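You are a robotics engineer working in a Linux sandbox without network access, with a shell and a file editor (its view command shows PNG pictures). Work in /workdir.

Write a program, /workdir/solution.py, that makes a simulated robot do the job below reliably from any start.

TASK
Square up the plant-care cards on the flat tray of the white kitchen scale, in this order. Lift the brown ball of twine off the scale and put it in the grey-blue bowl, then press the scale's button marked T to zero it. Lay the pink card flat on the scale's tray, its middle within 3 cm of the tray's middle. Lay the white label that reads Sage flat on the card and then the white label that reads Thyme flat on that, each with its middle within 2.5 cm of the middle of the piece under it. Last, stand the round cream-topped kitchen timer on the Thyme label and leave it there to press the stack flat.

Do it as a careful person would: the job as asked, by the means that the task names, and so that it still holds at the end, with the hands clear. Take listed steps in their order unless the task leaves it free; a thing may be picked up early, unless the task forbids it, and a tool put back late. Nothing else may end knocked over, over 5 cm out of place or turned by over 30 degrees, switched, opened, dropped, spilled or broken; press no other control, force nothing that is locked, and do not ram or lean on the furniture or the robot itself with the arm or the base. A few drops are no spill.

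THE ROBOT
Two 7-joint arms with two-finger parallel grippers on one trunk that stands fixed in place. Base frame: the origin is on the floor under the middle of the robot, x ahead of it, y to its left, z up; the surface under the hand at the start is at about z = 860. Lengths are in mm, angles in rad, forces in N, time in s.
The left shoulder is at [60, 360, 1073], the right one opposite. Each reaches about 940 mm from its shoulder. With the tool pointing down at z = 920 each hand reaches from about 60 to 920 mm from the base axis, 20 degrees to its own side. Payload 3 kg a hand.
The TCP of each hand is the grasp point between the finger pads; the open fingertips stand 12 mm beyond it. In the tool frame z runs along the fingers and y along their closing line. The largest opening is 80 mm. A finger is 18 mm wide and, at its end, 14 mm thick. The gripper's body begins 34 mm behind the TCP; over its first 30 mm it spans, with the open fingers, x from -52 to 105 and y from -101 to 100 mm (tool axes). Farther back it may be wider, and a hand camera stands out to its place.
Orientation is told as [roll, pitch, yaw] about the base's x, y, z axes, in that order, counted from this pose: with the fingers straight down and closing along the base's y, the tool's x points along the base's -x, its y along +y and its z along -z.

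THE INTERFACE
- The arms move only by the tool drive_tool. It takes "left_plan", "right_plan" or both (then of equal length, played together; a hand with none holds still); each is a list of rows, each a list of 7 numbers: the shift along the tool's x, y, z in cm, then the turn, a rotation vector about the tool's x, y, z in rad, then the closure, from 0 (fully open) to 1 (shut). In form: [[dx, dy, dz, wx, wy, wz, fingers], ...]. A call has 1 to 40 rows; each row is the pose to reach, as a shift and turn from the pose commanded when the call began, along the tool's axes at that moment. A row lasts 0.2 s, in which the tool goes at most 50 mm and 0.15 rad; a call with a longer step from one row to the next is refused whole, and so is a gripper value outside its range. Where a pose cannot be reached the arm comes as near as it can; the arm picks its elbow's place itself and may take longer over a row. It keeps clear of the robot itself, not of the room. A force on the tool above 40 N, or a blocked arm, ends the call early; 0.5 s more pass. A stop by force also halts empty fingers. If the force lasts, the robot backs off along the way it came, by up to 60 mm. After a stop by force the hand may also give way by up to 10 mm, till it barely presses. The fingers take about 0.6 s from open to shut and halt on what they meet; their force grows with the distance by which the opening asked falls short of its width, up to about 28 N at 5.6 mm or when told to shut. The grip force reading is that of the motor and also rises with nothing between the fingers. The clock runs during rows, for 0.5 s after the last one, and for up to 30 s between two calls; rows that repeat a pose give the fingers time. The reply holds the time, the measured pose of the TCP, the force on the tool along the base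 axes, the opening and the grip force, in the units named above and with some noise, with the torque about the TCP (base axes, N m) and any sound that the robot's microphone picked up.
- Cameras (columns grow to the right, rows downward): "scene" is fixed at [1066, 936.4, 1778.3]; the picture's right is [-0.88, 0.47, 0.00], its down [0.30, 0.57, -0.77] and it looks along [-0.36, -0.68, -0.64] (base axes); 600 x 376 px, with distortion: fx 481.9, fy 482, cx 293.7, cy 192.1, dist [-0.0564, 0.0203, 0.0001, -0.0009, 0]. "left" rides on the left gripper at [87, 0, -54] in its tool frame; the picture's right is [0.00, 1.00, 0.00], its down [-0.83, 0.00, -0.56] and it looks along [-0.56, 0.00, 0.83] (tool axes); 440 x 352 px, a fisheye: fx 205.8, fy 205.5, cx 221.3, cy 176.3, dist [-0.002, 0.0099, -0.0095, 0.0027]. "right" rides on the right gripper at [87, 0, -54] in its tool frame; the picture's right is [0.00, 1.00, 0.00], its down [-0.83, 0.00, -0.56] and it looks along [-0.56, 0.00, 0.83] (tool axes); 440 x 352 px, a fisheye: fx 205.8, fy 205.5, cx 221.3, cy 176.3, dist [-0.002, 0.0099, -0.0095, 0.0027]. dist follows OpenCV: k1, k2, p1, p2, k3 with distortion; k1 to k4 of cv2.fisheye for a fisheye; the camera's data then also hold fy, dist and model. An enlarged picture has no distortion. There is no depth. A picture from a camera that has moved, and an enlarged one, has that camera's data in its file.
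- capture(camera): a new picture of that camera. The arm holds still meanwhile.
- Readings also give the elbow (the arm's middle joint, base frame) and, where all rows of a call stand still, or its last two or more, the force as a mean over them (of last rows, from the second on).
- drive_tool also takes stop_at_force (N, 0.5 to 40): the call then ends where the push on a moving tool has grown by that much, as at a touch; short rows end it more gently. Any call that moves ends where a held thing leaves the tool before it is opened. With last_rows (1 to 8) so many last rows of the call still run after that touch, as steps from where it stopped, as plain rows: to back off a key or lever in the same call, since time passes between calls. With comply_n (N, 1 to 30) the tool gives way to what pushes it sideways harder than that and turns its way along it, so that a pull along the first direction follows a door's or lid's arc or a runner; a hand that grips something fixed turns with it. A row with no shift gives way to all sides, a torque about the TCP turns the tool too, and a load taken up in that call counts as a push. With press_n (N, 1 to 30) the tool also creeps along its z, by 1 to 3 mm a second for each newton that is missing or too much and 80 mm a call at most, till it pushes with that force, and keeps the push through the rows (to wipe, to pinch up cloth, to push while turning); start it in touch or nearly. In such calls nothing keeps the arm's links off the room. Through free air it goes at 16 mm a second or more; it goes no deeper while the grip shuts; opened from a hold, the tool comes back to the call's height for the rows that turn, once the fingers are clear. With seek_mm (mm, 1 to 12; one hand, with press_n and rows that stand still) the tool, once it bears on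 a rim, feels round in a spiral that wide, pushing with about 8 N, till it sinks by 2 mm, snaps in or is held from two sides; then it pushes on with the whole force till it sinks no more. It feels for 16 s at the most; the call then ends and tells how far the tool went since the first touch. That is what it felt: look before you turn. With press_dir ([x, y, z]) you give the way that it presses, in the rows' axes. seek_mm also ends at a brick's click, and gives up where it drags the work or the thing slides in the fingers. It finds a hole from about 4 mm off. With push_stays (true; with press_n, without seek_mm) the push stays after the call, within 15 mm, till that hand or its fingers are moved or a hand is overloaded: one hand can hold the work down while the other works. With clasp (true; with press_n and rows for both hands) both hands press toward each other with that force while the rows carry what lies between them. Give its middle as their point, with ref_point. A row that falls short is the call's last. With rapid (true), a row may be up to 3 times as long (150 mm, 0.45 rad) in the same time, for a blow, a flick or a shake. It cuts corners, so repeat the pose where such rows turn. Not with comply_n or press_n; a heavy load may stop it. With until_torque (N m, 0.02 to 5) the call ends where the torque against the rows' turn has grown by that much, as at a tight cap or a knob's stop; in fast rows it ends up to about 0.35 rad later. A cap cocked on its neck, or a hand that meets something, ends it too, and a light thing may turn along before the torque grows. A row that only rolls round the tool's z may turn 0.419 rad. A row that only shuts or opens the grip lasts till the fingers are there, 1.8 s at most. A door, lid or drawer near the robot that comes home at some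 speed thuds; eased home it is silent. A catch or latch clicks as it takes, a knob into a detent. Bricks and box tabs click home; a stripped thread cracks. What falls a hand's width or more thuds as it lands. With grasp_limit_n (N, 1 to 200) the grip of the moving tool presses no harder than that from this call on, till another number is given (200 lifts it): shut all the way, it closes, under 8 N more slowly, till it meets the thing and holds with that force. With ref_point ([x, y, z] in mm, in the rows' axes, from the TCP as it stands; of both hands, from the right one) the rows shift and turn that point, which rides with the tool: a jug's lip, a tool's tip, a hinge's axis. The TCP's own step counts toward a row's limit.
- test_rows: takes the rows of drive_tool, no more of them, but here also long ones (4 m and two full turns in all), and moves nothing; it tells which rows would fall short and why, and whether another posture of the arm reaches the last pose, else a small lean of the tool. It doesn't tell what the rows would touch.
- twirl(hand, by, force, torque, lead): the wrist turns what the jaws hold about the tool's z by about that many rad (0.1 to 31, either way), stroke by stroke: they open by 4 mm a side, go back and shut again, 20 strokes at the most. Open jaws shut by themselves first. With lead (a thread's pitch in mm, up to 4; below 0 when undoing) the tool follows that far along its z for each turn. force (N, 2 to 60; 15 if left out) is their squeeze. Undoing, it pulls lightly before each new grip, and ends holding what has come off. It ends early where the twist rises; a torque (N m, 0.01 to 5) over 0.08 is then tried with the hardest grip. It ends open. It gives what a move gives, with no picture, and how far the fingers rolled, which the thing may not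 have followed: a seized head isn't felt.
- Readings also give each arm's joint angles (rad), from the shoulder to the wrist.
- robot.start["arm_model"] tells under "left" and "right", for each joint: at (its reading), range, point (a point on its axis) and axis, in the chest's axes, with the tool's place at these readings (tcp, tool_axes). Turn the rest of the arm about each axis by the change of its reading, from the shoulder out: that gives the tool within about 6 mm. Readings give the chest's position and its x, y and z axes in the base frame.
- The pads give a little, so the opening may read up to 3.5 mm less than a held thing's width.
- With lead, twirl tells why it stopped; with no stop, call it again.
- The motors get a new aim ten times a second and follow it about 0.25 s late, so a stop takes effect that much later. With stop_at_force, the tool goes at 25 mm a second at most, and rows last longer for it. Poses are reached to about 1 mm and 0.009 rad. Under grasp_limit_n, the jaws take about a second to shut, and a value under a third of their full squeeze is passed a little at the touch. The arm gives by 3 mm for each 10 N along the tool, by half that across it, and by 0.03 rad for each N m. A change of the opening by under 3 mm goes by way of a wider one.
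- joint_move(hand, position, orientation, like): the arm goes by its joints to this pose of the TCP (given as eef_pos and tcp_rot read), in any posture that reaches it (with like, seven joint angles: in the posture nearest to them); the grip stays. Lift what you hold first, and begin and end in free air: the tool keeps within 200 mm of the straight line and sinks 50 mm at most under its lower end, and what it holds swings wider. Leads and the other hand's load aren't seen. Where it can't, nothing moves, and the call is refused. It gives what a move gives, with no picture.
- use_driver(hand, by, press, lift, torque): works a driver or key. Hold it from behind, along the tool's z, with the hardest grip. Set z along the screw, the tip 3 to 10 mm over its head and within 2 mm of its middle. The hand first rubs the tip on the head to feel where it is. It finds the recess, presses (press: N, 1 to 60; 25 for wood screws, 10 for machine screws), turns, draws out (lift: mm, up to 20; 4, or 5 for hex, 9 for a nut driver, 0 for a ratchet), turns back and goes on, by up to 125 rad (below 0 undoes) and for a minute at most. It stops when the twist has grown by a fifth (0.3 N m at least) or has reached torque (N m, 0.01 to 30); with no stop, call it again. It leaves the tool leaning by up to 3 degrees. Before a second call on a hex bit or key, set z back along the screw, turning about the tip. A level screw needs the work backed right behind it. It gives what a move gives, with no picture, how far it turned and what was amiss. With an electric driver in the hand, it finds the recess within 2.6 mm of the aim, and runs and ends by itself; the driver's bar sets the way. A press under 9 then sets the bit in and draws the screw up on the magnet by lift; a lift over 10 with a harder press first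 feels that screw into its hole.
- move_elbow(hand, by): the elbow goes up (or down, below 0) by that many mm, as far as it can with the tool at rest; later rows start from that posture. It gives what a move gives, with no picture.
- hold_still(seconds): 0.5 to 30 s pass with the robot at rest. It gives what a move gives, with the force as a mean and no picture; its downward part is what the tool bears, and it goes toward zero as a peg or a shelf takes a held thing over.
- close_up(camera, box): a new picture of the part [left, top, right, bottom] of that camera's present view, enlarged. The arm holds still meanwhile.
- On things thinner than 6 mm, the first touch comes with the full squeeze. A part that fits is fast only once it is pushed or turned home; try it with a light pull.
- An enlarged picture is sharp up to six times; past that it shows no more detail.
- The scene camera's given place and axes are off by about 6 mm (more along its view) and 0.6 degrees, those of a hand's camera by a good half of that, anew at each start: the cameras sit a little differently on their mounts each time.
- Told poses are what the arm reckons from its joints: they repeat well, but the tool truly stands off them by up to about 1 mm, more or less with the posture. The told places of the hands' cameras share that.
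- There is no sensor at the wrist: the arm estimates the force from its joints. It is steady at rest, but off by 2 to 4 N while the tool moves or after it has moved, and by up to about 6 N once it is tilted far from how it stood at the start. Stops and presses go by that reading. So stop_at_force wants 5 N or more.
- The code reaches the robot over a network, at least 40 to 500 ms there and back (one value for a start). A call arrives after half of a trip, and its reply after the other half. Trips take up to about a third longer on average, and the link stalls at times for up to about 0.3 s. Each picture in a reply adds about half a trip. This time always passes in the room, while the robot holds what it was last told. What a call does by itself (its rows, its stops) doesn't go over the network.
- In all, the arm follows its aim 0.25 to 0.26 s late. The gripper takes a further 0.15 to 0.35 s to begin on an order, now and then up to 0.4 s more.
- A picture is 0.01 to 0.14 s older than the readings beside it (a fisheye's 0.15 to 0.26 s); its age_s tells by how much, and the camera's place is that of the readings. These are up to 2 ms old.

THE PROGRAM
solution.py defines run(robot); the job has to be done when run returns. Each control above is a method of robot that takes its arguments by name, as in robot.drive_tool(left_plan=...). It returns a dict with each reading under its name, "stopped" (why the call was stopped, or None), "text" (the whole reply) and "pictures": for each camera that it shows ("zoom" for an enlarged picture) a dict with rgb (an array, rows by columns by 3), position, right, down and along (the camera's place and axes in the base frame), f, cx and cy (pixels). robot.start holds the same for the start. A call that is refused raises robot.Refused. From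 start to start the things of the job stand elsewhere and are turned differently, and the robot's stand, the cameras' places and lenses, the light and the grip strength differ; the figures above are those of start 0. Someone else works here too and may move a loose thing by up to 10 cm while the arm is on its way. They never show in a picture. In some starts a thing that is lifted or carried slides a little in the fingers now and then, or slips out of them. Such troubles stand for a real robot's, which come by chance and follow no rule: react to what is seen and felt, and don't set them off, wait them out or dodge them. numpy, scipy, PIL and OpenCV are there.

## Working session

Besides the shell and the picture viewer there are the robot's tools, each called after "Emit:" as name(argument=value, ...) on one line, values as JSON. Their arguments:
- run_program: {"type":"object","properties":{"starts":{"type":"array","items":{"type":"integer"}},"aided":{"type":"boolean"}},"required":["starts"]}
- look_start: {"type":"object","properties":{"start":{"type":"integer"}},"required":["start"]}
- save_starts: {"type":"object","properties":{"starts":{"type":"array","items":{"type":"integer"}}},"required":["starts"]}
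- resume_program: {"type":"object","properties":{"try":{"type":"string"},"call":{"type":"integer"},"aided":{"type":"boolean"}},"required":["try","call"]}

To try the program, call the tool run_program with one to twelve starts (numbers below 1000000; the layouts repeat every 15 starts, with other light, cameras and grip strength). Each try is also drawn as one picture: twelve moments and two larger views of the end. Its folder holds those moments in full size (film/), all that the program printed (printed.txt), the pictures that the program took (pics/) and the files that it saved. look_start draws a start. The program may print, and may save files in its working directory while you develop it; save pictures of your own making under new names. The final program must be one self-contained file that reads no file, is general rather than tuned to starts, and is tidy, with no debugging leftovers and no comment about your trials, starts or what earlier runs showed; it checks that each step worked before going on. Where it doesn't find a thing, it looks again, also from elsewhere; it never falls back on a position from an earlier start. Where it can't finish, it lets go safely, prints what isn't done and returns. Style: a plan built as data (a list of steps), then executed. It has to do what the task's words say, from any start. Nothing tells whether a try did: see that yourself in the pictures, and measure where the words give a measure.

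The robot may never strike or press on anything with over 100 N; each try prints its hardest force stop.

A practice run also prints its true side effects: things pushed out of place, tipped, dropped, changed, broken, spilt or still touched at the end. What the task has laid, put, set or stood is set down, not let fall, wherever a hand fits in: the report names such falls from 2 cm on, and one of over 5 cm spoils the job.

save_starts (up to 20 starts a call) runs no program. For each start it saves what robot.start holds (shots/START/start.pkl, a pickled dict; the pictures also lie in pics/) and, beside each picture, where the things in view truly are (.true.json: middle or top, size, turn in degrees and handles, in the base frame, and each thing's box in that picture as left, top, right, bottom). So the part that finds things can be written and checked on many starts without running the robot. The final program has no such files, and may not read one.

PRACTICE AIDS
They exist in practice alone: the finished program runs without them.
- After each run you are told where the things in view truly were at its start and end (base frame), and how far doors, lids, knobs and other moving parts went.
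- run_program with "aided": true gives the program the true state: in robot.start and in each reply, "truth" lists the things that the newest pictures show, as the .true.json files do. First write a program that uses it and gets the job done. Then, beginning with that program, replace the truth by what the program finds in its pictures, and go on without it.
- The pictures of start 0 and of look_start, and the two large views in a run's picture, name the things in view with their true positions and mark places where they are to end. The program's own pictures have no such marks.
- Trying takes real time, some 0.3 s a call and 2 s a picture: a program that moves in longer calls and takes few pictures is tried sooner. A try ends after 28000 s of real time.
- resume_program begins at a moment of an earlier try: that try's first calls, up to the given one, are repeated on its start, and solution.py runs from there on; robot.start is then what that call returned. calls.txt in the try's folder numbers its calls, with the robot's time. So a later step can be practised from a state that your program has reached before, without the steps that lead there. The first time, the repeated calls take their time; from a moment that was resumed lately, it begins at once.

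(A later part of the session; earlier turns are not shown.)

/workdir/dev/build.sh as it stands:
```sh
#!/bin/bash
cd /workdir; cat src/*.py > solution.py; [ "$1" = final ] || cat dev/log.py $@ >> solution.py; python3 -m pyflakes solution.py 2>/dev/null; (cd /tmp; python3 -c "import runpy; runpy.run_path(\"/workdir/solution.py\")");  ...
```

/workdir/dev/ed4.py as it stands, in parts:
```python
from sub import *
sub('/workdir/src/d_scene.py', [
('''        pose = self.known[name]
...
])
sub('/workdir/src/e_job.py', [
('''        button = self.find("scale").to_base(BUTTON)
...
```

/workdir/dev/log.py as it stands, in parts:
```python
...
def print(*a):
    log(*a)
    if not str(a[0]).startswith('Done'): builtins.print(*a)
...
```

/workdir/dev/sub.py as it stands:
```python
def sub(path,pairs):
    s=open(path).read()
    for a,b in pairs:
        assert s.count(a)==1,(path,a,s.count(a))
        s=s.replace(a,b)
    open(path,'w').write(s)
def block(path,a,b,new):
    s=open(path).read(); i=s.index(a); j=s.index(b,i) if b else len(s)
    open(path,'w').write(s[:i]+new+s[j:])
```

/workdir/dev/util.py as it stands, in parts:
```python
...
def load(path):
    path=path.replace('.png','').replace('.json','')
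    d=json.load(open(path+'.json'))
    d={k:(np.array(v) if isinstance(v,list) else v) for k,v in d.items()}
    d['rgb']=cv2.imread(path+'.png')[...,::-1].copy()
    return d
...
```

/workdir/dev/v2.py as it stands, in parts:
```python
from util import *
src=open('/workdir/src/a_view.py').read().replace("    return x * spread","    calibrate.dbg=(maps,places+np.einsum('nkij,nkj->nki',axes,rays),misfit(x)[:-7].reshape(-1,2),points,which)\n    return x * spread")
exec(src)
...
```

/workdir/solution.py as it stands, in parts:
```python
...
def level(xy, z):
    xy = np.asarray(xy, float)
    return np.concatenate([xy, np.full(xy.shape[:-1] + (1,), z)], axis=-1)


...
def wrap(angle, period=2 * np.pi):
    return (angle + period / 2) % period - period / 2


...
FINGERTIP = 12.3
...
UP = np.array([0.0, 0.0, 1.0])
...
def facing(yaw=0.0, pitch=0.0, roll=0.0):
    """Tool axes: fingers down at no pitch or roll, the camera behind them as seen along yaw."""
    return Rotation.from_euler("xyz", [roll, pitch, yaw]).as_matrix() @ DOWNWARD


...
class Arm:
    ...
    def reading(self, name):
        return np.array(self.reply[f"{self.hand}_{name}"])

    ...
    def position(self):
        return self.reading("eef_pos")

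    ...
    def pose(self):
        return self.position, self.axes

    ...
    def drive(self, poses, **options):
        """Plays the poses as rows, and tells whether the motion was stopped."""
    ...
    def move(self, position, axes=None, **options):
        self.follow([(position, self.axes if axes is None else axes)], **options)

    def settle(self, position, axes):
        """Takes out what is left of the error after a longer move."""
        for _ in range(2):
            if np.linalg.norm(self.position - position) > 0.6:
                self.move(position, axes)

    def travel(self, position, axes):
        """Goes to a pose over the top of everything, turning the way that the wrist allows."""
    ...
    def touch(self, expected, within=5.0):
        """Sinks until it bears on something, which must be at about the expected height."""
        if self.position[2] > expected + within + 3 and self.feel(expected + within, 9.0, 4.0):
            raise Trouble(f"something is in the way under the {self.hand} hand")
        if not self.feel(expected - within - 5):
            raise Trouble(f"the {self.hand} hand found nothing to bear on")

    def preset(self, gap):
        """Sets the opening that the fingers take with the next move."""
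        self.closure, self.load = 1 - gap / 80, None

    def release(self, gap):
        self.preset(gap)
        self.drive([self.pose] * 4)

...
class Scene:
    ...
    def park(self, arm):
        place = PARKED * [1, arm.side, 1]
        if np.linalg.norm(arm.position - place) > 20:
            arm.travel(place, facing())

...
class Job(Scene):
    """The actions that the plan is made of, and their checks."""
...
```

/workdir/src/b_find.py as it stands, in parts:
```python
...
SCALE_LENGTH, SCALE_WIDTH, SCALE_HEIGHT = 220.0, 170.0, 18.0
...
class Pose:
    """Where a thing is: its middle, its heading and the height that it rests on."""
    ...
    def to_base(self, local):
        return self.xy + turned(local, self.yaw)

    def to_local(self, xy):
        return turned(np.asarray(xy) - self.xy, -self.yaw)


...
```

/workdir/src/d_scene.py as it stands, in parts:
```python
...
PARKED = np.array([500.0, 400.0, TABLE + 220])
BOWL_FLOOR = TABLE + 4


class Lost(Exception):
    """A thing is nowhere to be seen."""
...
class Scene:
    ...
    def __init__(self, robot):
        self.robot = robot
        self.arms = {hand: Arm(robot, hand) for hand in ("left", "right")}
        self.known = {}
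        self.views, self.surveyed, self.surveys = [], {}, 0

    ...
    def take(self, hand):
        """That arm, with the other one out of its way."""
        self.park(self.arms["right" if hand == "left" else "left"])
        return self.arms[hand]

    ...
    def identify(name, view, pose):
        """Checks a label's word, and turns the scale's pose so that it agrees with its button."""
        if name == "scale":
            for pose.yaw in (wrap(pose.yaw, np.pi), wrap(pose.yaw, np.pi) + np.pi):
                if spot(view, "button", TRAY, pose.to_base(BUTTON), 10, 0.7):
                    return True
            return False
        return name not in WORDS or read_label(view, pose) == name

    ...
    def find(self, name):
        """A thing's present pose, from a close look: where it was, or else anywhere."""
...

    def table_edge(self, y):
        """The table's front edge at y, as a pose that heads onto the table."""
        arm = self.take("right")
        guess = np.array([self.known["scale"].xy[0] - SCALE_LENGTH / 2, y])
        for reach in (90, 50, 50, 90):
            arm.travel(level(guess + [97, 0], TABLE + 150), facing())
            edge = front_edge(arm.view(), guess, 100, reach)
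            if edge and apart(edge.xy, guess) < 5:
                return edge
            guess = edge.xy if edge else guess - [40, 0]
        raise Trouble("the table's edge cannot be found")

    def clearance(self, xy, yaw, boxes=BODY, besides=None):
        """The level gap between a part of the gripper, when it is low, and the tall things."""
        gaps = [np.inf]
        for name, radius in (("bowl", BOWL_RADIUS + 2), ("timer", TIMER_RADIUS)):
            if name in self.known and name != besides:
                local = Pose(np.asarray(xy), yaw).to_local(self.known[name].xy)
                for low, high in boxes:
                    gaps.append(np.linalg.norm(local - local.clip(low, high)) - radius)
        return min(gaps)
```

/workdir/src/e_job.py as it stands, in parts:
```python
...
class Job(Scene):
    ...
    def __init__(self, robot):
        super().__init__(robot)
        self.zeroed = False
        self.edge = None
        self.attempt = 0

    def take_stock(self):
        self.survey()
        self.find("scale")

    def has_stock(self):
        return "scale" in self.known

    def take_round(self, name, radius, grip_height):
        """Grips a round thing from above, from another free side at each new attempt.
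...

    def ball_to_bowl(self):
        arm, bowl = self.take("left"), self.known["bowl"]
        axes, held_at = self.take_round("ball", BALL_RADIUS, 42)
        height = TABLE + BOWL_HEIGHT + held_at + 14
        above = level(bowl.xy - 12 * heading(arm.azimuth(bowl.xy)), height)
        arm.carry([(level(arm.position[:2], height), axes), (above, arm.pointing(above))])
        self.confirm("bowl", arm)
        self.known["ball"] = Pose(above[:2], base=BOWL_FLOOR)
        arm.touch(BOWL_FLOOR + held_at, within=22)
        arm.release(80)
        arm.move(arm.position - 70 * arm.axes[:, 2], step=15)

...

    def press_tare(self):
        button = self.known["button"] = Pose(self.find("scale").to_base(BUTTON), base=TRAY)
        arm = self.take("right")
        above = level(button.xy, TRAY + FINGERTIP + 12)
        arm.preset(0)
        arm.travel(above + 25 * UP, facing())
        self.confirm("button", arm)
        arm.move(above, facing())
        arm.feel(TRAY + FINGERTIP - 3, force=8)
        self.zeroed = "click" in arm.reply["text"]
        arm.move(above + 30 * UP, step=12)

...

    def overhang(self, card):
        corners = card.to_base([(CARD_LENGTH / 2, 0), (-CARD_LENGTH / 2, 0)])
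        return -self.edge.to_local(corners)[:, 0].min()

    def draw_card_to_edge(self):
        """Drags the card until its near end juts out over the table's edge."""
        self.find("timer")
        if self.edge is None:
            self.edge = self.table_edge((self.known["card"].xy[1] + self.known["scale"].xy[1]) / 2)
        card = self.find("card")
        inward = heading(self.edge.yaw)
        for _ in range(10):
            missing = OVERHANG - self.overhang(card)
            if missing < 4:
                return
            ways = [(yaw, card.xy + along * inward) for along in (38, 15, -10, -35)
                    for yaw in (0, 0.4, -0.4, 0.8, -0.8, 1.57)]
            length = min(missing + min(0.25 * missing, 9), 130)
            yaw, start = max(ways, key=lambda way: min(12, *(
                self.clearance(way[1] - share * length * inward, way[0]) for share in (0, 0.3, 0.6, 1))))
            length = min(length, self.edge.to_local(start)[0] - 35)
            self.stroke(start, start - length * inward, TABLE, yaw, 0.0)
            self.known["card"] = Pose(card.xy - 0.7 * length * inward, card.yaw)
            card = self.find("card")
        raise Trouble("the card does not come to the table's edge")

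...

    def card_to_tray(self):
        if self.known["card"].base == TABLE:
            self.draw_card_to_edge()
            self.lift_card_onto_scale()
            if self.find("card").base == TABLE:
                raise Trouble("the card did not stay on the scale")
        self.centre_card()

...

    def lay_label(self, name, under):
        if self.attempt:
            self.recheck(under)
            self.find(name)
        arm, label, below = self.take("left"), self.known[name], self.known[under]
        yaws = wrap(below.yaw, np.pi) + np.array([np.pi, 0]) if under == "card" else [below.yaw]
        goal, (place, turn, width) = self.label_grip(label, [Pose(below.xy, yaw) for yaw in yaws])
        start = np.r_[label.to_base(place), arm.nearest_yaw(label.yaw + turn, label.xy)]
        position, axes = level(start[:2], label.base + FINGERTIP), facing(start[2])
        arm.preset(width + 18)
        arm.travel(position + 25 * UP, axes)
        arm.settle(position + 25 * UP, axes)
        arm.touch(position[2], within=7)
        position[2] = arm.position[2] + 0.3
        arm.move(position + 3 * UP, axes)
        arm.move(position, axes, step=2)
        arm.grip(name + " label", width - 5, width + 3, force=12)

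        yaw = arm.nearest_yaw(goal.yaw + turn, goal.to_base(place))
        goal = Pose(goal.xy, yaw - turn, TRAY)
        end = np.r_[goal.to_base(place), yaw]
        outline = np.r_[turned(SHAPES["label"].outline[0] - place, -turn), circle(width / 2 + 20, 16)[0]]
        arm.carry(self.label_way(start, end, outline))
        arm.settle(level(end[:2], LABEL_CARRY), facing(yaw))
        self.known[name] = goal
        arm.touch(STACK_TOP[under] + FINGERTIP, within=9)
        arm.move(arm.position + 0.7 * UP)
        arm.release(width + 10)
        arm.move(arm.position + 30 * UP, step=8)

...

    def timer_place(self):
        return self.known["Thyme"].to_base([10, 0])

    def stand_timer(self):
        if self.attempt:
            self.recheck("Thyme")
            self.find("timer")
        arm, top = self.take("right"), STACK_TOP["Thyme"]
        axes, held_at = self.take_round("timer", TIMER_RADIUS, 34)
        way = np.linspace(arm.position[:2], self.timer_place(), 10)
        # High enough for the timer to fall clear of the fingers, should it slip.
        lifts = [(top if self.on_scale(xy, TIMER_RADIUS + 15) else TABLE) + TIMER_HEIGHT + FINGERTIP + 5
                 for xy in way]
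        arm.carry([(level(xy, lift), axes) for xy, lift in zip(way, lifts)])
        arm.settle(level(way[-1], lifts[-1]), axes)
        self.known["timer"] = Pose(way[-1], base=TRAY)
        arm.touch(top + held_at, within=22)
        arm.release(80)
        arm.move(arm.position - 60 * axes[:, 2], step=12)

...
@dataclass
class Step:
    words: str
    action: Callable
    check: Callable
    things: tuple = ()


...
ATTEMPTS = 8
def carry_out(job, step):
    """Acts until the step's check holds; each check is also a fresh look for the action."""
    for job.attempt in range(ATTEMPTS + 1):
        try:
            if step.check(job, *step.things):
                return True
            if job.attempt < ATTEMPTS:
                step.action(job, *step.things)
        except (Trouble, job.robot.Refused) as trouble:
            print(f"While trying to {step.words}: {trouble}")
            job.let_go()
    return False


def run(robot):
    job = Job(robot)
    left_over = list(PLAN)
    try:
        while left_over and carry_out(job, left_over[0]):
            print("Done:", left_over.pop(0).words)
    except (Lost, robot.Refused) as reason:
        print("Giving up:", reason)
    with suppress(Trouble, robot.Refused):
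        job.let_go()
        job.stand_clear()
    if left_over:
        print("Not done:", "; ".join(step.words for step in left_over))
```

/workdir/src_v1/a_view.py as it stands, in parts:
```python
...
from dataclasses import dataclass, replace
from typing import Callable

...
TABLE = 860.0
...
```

Emit:
resume_program(try="021_start72", call=211)

```text
start 72: the program ran to its end; ended at 427 s after 20 calls; force stops 0; side effects: susan is still touched; picture: runs/022_start72/film.png
truly, at the start (base frame, mm): ball of twine middle [760.0, -10.0, 913.0], turned -90.0 degrees; soaking bowl middle [840.0, 180.0, 890.0], turned -90.0 degrees; kitchen scale tare button middle [654.0, -65.0, 879.0], slid to -0.0 (shut 0.0, open 2.0); index card middle [721.0, -177.0, 861.0], turned 0.0 degrees; kitchen scale pan top [758.0, -10.0, 878.0], turned -90.0 degrees; sage plant label middle [699.0, 289.0, 861.0], turned 0.0 degrees; thyme plant label middle [768.0, 379.0, 861.0], turned 0.0 degrees; kitchen timer middle [872.0, -172.0, 877.0], turned 135.0 degrees; kitchen scale middle [740.0, -10.0, 869.0], turned -90.0 degrees; dial middle [872.0, -172.0, 908.0], turned to 0.0 degrees (shut 0.0, open 355.0)
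truly, at the end (base frame, mm): ball of twine middle [830.0, 184.0, 899.0], turned -75.0 degrees; soaking bowl middle [840.0, 180.0, 890.0], turned -90.0 degrees; kitchen scale tare button middle [654.0, -65.0, 879.0], slid to -0.0 (shut 0.0, open 2.0); index card middle [753.0, -10.0, 879.0], turned 0.0 degrees; kitchen scale pan top [758.0, -10.0, 878.0], turned -90.0 degrees; sage plant label middle [752.0, -7.0, 880.0], turned 90.0 degrees; thyme plant label middle [846.0, 351.0, 861.0], turned -3.0 degrees; kitchen timer middle [872.0, -172.0, 877.0], turned 135.0 degrees; mini pumpkin middle [1129.0, 396.0, 942.0], turned -82.0 degrees; wire vine sprig middle [1126.0, 446.0, 961.0], turned to 0.0 degrees (shut 0.0, open 80.0); wire vine sprig middle [1141.0, 362.0, 1017.0], turned to 0.0 degrees (shut 0.0, open 80.0); wire vine sprig middle [1157.0, 355.0, 992.0], turned to 0.0 degrees (shut 0.0, open 80.0); wire vine sprig middle [1168.0, 335.0, 1014.0], turned to 0.0 degrees (shut 0.0, open 80.0); wire vine sprig middle [1164.0, 331.0, 1026.0], turned to 0.0 degrees (shut 0.0, open 80.0); mini pumpkin middle [1193.0, 304.0, 933.0], turned -80.0 degrees; wire vine sprig middle [1176.0, 366.0, 1018.0], turned to 0.0 degrees (shut 0.0, open 80.0)
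truly, parts that move: kitchen scale tare button slides from 0 (shut) to 2 (open) mm: -0 at the start, -0 to 1.4 on the way, -0 at the end; dial turns from 0 (shut) to 355 (open) degrees: 0 at the start, 0 to 0 on the way, 0 at the end; wire vine sprig turns from 0 (shut) to 80 (open) degrees: 0 at the start, 0 to 0 on the way, 0 at the end; wire vine sprig turns from 0 (shut) to 80 (open) degrees: 0 at the start, 0 to 0 on the way, 0 at the end; wire vine sprig turns from 0 (shut) to 80 (open) degrees: 0 at the start, 0 to 0 on the way, 0 at the end; wire vine sprig turns from 0 (shut) to 80 (open) degrees: 0 at the start, 0 to 0 on the way, 0 at the end; wire vine sprig turns from 0 (shut) to 80 (open) degrees: 0 at the start, 0 to 0 on the way, 0 at the end; wire vine sprig turns from 0 (shut) to 80 (open) degrees: 0 at the start, 0 to 0 on the way, 0 at the end
.634]
left_wrist_force: [-1.7, 1.9, 0.2]
left_ft_torque: [-0.16, -0.13, -0.31]
left_finger_gap: 30.1
left_finger_force: 0.1
left_joint angles: [-0.07, 1.035, 0.15, 0.969, -0.138, 1.141, -1.571]
left_elbow: [372.9, 370.0, 1164.0]
right_eef_pos: [500.3, -400.7, 1079.2]
right_tcp_rot: [0.001, -0.004, 0.007]
right_wrist_force: [1.1, 1.3, -0.1]
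right_ft_torque: [0.02, 0.12, 0.25]
right_finger_gap: 29.8
right_finger_force: 0.1
right_joint angles: [0.206, -0.339, -0.279, 2.396, -0.103, 1.07, -0.016]
right_elbow: [35.0, -388.0, 1397.1]
left joints allow a turn about the tool's z of: [2.269, -3.84]
chest position: [0.0, -0.0, 1072.9]
chest axes: [[1.0, 0.0, 0.0], [0.0, 1.0, 0.0], [0.0, 0.0, 1.0]]
stopped in row 8 (left hand): the force on the tool changed by as much as was asked; the commanded pose now lies on the row's 
877 [845.6 350.5 876.9] [-1.3  2.7 -0.6] [0.003, -0.002, -1.634] None
875 [845.6 350.5 874.8] [ 0.3  2.  -0.5] [0.002, -0.002, -1.634] None
874 [846.3 351.6 874.4] [-1.2  1.4  1. ] [0.007, -0.002, -1.634] None
873.5 [845.5 350.4 873.6] [0.3 2.3 0.7] [0.005, -0.001, -1.634] None
873 [845.6 350.5 873.2] [-1.3  2.7  0.9] [0.011, -0.001, -1.634] None
872.5 [845.7 350.4 873.1] [-4.   1.8  1.9] [0.012, -0.001, -1.634] None
872 [845.8 350.5 872.8] [-9.1  2.4  4.7] [0.012, -0.001, -1.634] None
871.5 [845.8 351.3 872.7] [-9.3  2.   5.4] [0.014, -0.002, -1.636] None
871 [845.9 350.3 872.6] [-13.4   0.8   9. ] [0.014, -0.002, -1.633] None
870 [846.  350.7 872.6] [-19.8   0.   13.9] [0.014, -0.002, -1.633] None
877 [845.4 350.8 874.1] [-18.7   1.5   8.7] [0.0, -0.002, -1.635] None
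feel [846.3 351.2 878.2] [-2.1  0.7 -1.9] [-0.03, -0.003, -1.635] stopped in row 5 (left hand): the force on the tool changed by as much as was asked; the commanded pose now lies on the row's line, as far along as the tool got
rest [846.5 350.8 878.7] [-1.   1.1  1.7] [-0.033, -0.004, -1.635] None
feel [845.9 350.6 873.5] [-1.8  0.9 -0.1] [0.008, -0.002, -1.634] stopped in row 16 (left hand): the force on the tool changed by as much as was asked; the commanded pose now lies on the row's line, as far along as the tool got
rest [845.  350.5 872.7] [-1.9  0.9  0.9] [0.007, -0.002, -1.634] None
feel [846.8 350.6 874.2] [-2.7  0.9  1.9] [0.01, -0.002, -1.633] stopped in row 15 (left hand): the force on the tool changed by as much as was asked; the commanded pose now lies on the row's line, as far along as the tool got
rest [845.9 350.5 874. ] [-3.3  0.1  1.3] [0.007, -0.002, -1.634] None
```

```bash
cd /workdir && ls runs/022_start72/film | tail -4; python3 - <<'EOF'
import json,glob
for f in sorted(glob.glob('/workdir/shots/12/pics/*.true.json')):
    for t in json.load(open(f))['things']:
        if 'susan' in t['name'] or 'pumpkin' in t['name']: print(f[-22:],t)
names=set()
for f in glob.glob('/workdir/shots/*/pics/*.true.json'):
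    for t in json.load(open(f))['things']: names.add(t['name'])
print(names)
EOF
```

```text
08_247s.png
09_293s.png
10_364s.png
11_427s.png
{'index card', 'kitchen scale pan', 'soaking bowl', 'kitchen scale tare button', 'dial', 'ball of twine', 'kitchen timer', 'mini pumpkin', 'kitchen scale', 'thyme plant label', 'sage plant label'}
```

View /workdir/runs/022_start72/film.png

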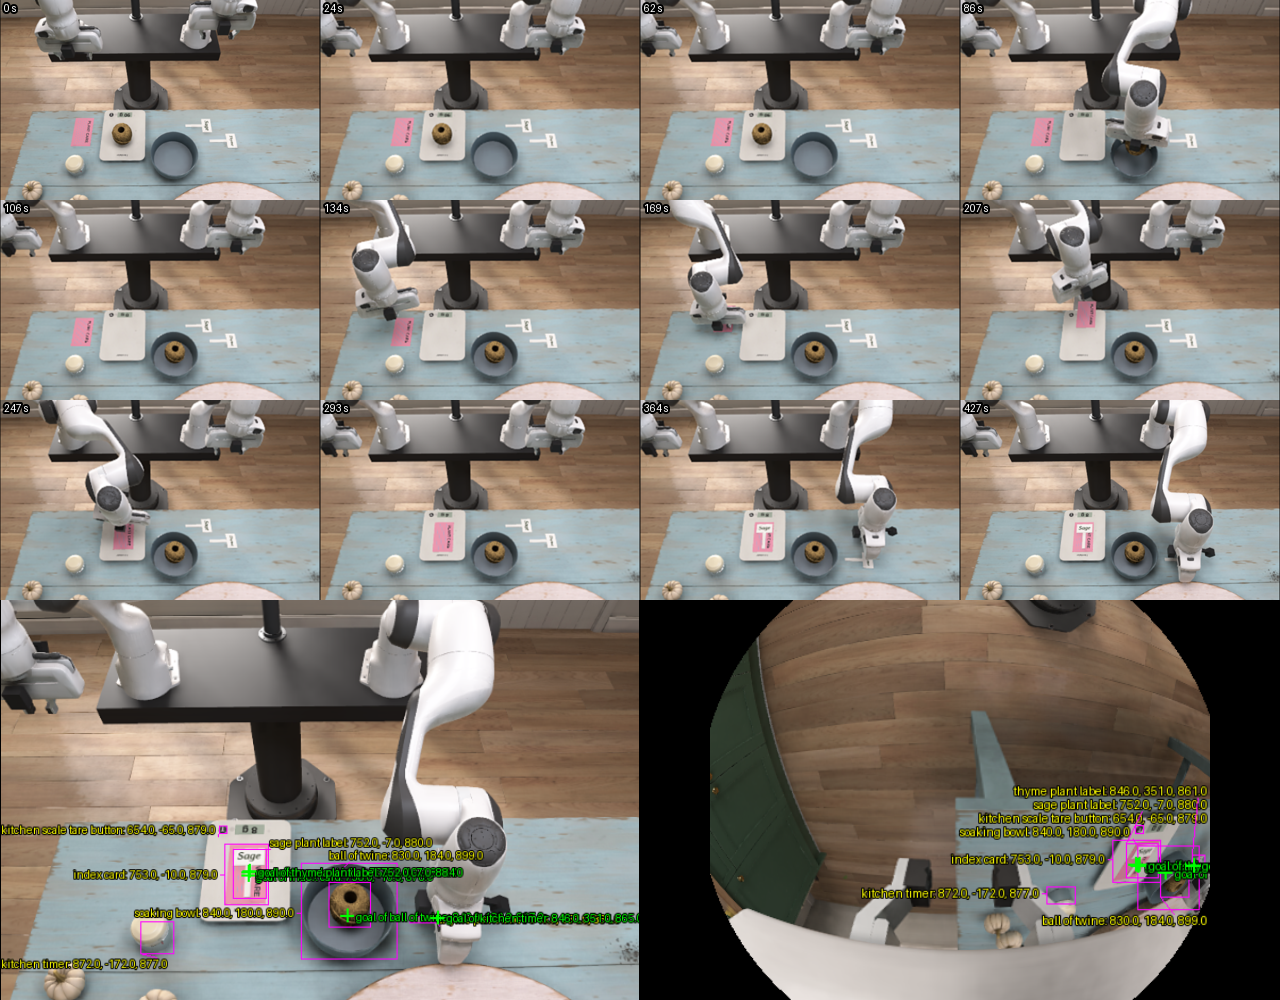

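```bash
cd /workdir
cat > dev/ed5.py <<'EOF'
from sub import *
sub('/workdir/src/d_scene.py', [
('''BOWL_FLOOR = TABLE + 4
''', '''BOWL_FLOOR = TABLE + 4
# The table is free this far back from its front edge; ornaments stand beyond.
FREE_DEPTH = 310.0
'''),
('''        self.known = {}
''', '''        self.known, self.edge = {}, None
'''),
('''    def table_edge(self, y):
        """The table's front edge at y, as a pose that heads onto the table."""
        arm = self.take("right")
        guess = np.array([self.known["scale"].xy[0] - SCALE_LENGTH / 2, y])
''', '''    def table_edge(self):
        """The table's front edge to the right of the scale, as a pose that heads onto the table."""
        arm = self.take("right")
        guess = self.known["scale"].xy - SCALE_LENGTH / 2
'''),
('''        gaps = [np.inf]
        for name''', '''        hand = Pose(np.asarray(xy), yaw)
        corners = hand.to_base([corner for box in boxes for corner in product(*zip(*box))])
        gaps = [FREE_DEPTH - self.edge.to_local(corners)[:, 0].max()]
        for name'''),
('''                local = Pose(np.asarray(xy), yaw).to_local(self.known[name].xy)
''', '''                local = hand.to_local(self.known[name].xy)
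'''),
])
sub('/workdir/src/a_view.py', [('''from typing import''', '''from itertools import product
from typing import''')])
sub('/workdir/src/e_job.py', [
('''        self.edge = None
''', ''),
('''        self.find("scale")

    def has_stock(self):
        return "scale" in self.known
''', '''        self.find("scale")
        self.edge = self.table_edge()

    def has_stock(self):
        return self.edge is not None
'''),
('''        if self.edge is None:
            self.edge = self.table_edge((self.known["card"].xy[1] + self.known["scale"].xy[1]) / 2)
''', ''),
])
EOF
cd dev && python3 ed5.py && cd .. && dev/build.sh && grep -h table_edge runs/021_*/log.txt
```

```text
1229 solution.py
    table_edge (569.7,-154.6) yaw 0.0 base 860 s 0.29 cpu 0.4
    table_edge (569.2,-111.9) yaw 0.3 base 860 s 0.24 cpu 0.4
    table_edge (568.8,-135.5) yaw 0.3 base 860 s 0.25 cpu 0.4
    table_edge (569.6,-187.6) yaw 0.0 base 860 s 0.29 cpu 0.5
    table_edge (569.2,-228.7) yaw 0.3 base 860 s 0.33 cpu 0.4
    table_edge (519.6,-163.2) yaw -0.3 base 860 s 0.32 cpu 0.4
    table_edge (519.1,-159.8) yaw 0.3 base 860 s 0.32 cpu 0.5
    table_edge (570.0,-176.1) yaw 0.0 base 860 s 0.25 cpu 0.5
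    table_edge (619.4,-185.6) yaw 0.3 base 860 s 0.30 cpu 0.4
    table_edge (519.2,-178.7) yaw 0.3 base 860 s 0.26 cpu 0.5
    table_edge (618.4,-92.6) yaw 0.0 base 860 s 0.30 cpu 0.5
    table_edge (569.1,-242.1) yaw 0.0 base 860 s 0.28 cpu 0.4
```

Emit:
resume_program(try="021_start72", call=205)

```text
start 72: the program ran to its end; ended at 607 s after 103 calls; force stops 0; side effects: none; picture: runs/023_start72/film.png
truly, at the start (base frame, mm): ball of twine middle [760.0, -10.0, 913.0], turned -90.0 degrees; soaking bowl middle [840.0, 180.0, 890.0], turned -90.0 degrees; kitchen scale tare button middle [654.0, -65.0, 879.0], slid to -0.0 (shut 0.0, open 2.0); index card middle [721.0, -177.0, 861.0], turned 0.0 degrees; kitchen scale pan top [758.0, -10.0, 878.0], turned -90.0 degrees; sage plant label middle [699.0, 289.0, 861.0], turned 0.0 degrees; thyme plant label middle [768.0, 379.0, 861.0], turned 0.0 degrees; kitchen timer middle [872.0, -172.0, 877.0], turned 135.0 degrees; kitchen scale middle [740.0, -10.0, 869.0], turned -90.0 degrees; dial middle [872.0, -172.0, 908.0], turned to 0.0 degrees (shut 0.0, open 355.0)
truly, at the end (base frame, mm): ball of twine middle [830.0, 184.0, 899.0], turned -75.0 degrees; soaking bowl middle [840.0, 180.0, 890.0], turned -90.0 degrees; kitchen scale tare button middle [654.0, -65.0, 879.0], slid to -0.0 (shut 0.0, open 2.0); index card middle [753.0, -10.0, 879.0], turned 0.0 degrees; kitchen scale pan top [758.0, -10.0, 878.0], turned -90.0 degrees; sage plant label middle [752.0, -7.0, 880.0], turned 90.0 degrees; thyme plant label middle [753.0, -7.0, 882.0], turned 88.0 degrees; kitchen timer middle [750.0, -7.0, 900.0], turned 135.0 degrees
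truly, parts that move: kitchen scale tare button slides from 0 (shut) to 2 (open) mm: -0 at the start, -0 to 1.5 on the way, -0 at the end; dial turns from 0 (shut) to 355 (open) degrees: 0 at the start, 0 to 0 on the way, 0 at the end; wire vine sprig turns from 0 (shut) to 80 (open) degrees: 0 at the start, 0 to 0 on the way, 0 at the end; wire vine sprig turns from 0 (shut) to 80 (open) degrees: 0 at the start, 0 to 0 on the way, 0 at the end; wire vine sprig turns from 0 (shut) to 80 (open) degrees: 0 at the start, 0 to 0 on the way, 0 at the end; wire vine sprig turns from 0 (shut) to 80 (open) degrees: 0 at the start, 0 to 0 on the way, 0 at the end; wire vine sprig turns from 0 (shut) to 80 (open) degrees: 0 at the start, 0 to 0 on the way, 0 at the end; wire vine sprig turns from 0 (shut) to 80 (open) degrees: 0 at the start, 0 to 0 on the way, 0 at the end
```

```bash
cd /workdir && cut -c1-230 runs/023_start72/log.txt | tail -24
```

```text
    confirm (650.8,-65.6) yaw 0.0 base 878 s 0.00 -> (648.6,-64.3) yaw 0.0 base 878 s 1.00
    drive right t 471.6 [651.3 -65.8 891.2] goal [651.3 -65.8 887.3] ang 0.000 gap 0.0 F [-1.2  1.2  4.3] stopped in row 15 (right hand): the force on the tool changed by as much as was asked; the commanded pose now lies on the ro
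Done: press T to zero the scale
    inspect scale lead (736.6,-10.4) yaw 0.2 base 860 s 0.88 -> (736.5,-10.1) yaw -0.2 base 860 s 0.88 t 475.4 cpu 0.5
    inspect card lead (751.0,-11.1) yaw -0.4 base 878 s 5.45 -> (751.0,-9.3) yaw 0.1 base 878 s 1.00 t 486.3 cpu 0.2
Done: lay the card on the tray
    inspect Sage lead (753.3,-9.6) yaw 179.8 base 878 s 6.70 -> (753.2,-7.0) yaw 180.3 base 878 s 0.99 t 507.0 cpu 0.3
Done: lay the Sage label on the card
    inspect Thyme lead (753.3,-9.6) yaw 179.8 base 878 s 6.70 -> None t 508.9 cpu 0.2
    inspect Thyme lead (847.2,351.0) yaw 86.5 base 860 s 6.70 -> (846.9,351.5) yaw 86.4 base 860 s 1.00 t 513.7 cpu 0.2
    label_grip (Pose(xy=array([753.2,  -7. ]), yaw=np.float64(3.147423967659456), base=860.0, score=0.0), ((33.5, 21.0), -1.5707963267948966, 38.0)) cpu 0.0
    touch exp 872.3 at [828.4 385.7 872.6] gap 55.7 t 524.0 cpu 0.0
    grip Thyme label gap 37.4 f 10.0 at [828.6 386.5 873.2] t 529.3 cpu 0.0
    label_way [([828. , 386.3, 908.3]), ([688.7, 386.3, 908.3]), ([688.7, 386.3, 908.3]), ([688.7, 180.4, 908.3]), ([688.7, 180.4, 908.3]), ([718.9, -26.6, 908.3])] cpu 0.0
    touch exp 893.3 at [718.9 -26.4 893.2] gap 37.4 t 552.5 cpu 0.0
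    inspect Thyme lead (753.2,-7.0) yaw 177.6 base 878 s 0.00 -> (755.2,-8.4) yaw 177.2 base 878 s 0.76 t 561.5 cpu 0.3
Done: lay the Thyme label on the Sage label
    inspect timer lead (868.1,-172.1) yaw 0.0 base 860 s 4.68 -> (868.0,-171.6) yaw 0.0 base 860 s 1.00 t 571.1 cpu 0.1
    confirm (868.0,-171.6) yaw 0.0 base 860 s 1.00 -> (867.4,-172.0) yaw 0.0 base 860 s 0.62
    grip timer gap 61.4 f 35.2 at [ 867.8 -171.9  893.4] t 579.0 cpu 0.0
    touch exp 916.4 at [745.7  -7.4 916.5] gap 61.4 t 596.8 cpu 0.0
    inspect timer lead (745.3,-7.9) yaw 0.0 base 878 s 0.00 -> (749.1,-5.3) yaw 0.0 base 878 s 0.97 t 602.4 cpu 0.1
Done: stand the timer on the Thyme label
real 475 cpu 42
```

```bash
cd /workdir && cat src/*.py > solution.py && cat >> solution.py <<'EOF'
def run(robot):
    np.set_printoptions(precision=1,suppress=True)
    job=Job(robot)
    def squeeze(hand,xy,yaw,gap,forces):
        arm=job.take(hand); p=level(xy,TABLE+FINGERTIP); a=facing(yaw)
        arm.preset(gap); arm.travel(p+25*UP,a); arm.settle(p+25*UP,a); arm.touch(p[2])
        p[2]=arm.position[2]; arm.move(p+3*UP,a); arm.move(p,a,step=2)
        for f in forces:
            arm.preset(0); arm.drive([arm.pose]*8,grasp_limit_n=f)
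            print(hand,f,arm.reading('finger_gap'),arm.reading('finger_force'),[l for l in arm.reply['text'].split('\n') if 'heard' in l])
            arm.release(gap)
        arm.move(p+60*UP); job.park(arm)
    squeeze('right',np.array([695.,-253]),0,80,(5,12,200))
    squeeze('left',np.array([691.,334]),-np.pi/2,30,(12,200))
    squeeze('left',np.array([691.-21,334+33.5]),0,56,(12,200))
EOF
```

```text
(no output)
```

Emit:
run_program(starts=[0], aided=true)

```text
start 0: the program ran to its end; ended at 103 s after 40 calls; force stops 0; side effects: card is still touched; picture: runs/024_start0/film.png
truly, at the start (base frame, mm): ball of twine middle [710.0, -60.0, 913.0], turned -90.0 degrees; soaking bowl middle [805.0, 149.0, 890.0], turned -165.0 degrees; kitchen scale tare button middle [604.0, -115.0, 879.0], slid to -0.0 (shut 0.0, open 2.0); index card middle [695.0, -253.0, 861.0], turned 0.0 degrees; kitchen scale pan top [708.0, -60.0, 878.0], turned -90.0 degrees; sage plant label middle [605.0, 100.0, 861.0], turned 0.0 degrees; thyme plant label middle [691.0, 334.0, 861.0], turned 0.0 degrees; kitchen timer middle [809.0, -301.0, 877.0], turned 170.0 degrees; kitchen scale middle [690.0, -60.0, 869.0], turned -90.0 degrees; dial middle [809.0, -301.0, 908.0], turned to 0.0 degrees (shut 0.0, open 355.0); mini pumpkin middle [911.0, -360.0, 893.0], turned -166.0 degrees; mini pumpkin middle [960.0, -190.0, 893.0], turned -27.0 degrees
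truly, at the end (base frame, mm): ball of twine middle [710.0, -60.0, 913.0], turned -90.0 degrees; soaking bowl middle [805.0, 149.0, 890.0], turned -165.0 degrees; kitchen scale tare button middle [604.0, -115.0, 879.0], slid to -0.0 (shut 0.0, open 2.0); index card middle [500.0, -400.0, 1074.0], turned 0.0 degrees; kitchen scale pan top [708.0, -60.0, 878.0], turned -90.0 degrees; sage plant label middle [605.0, 100.0, 861.0], turned 0.0 degrees; thyme plant label middle [691.0, 334.0, 861.0], turned 0.0 degrees; kitchen timer middle [809.0, -301.0, 877.0], turned 170.0 degrees; dial middle [809.0, -301.0, 908.0], turned to 0.0 degrees (shut 0.0, open 355.0); kitchen scale middle [690.0, -60.0, 869.0], turned -90.0 degrees
truly, parts that move: kitchen scale tare button slides from 0 (shut) to 2 (open) mm: -0 at the start, -0 to -0 on the way, -0 at the end; dial turns from 0 (shut) to 355 (open) degrees: 0 at the start, 0 to 0 on the way, 0 at the end; wire vine sprig turns from 0 (shut) to 80 (open) degrees: 0 at the start, 0 to 0 on the way, 0 at the end; wire vine sprig turns from 0 (shut) to 80 (open) degrees: 0 at the start, 0 to 0 on the way, 0 at the end; wire vine sprig turns from 0 (shut) to 80 (open) degrees: 0 at the start, 0 to 0 on the way, 0 at the end; wire vine sprig turns from 0 (shut) to 80 (open) degrees: 0 at the start, 0 to 0 on the way, 0 at the end; wire vine sprig turns from 0 (shut) to 80 (open) degrees: 0 at the start, 0 to 0 on the way, 0 at the end
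right 5 76.0 5.4 []
right 12 61.9 7.2 []
right 200 65.5 27.9 []
left 12 11.3 11.1 []
left 200 11.0 28.2 []
left 12 37.3 10.0 []
left 200 36.9 27.8 []
```

```bash
cd /workdir
cat > dev/ed6.py <<'EOF'
from sub import *
sub('/workdir/src/d_scene.py', [
('''            for pose.yaw in (wrap(pose.yaw, np.pi), wrap(pose.yaw, np.pi) + np.pi):
                if spot''', '''            for yaw in wrap(pose.yaw, np.pi) + np.array([0, np.pi]):
                pose.yaw = yaw
                if spot'''),
])
sub('/workdir/src/e_job.py', [
('''    for job.attempt in range(ATTEMPTS + 1):
        try:
            if step.check(job, *step.things):
                return True
            if job.attempt < ATTEMPTS:
''', '''    for attempt in range(ATTEMPTS + 1):
        job.attempt = attempt
        try:
            if step.check(job, *step.things):
                return True
            if attempt < ATTEMPTS:
'''),
('''    except (Lost, robot.Refused) as reason:
''', '''    except Exception as reason:  # Whatever went wrong, the hands must still let go.
'''),
('''    def ball_to_bowl(self):
''', '''    def ball_to_bowl(self):
        """Carries the ball just over the bowl's rim and lowers it until the bowl bears it."""
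'''),
('''    def press_tare(self):
''', '''    def press_tare(self):
        """Presses T with the shut fingers and listens for its click."""
'''),
('''    def overhang(self, card):
''', '''    def overhang(self, card):
        """How far the card juts out over the table's edge."""
'''),
('''    def card_to_tray(self):
''', '''    def card_to_tray(self):
        """Gets the card onto the tray by its faces alone: a grip on its edges would buckle it."""
'''),
('''    def lay_label(self, name, under):
''', '''    def lay_label(self, name, under):
        """Takes a label by its edges and sets it down squarely on the piece under it."""
'''),
('''    def timer_place(self):
''', '''    def timer_place(self):
        """Near the top label's middle, where both its head and its stem bear the timer."""
'''),
('''    def stand_timer(self):
''', '''    def stand_timer(self):
        """Carries the timer upright to the stack and lowers it until the stack bears it."""
'''),
('''class Step:
''', '''class Step:
    """A part of the job: what it is called, how it is done and checked, and with which things."""
'''),
])
EOF
cd dev && python3 ed6.py && cd .. && dev/build.sh final && awk 'length>112{print FILENAME": "FNR": "length}' solution.py; grep -n -i -E "open\(|truth|start [0-9]|debug|todo|trial|log\(" solution.py | grep -v "np.log"; cp -r src src_v2; md5sum solution.py
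```

```text
1189 solution.py
0bbb79fe28de23b033aef64ce9cf59a0  solution.py
```

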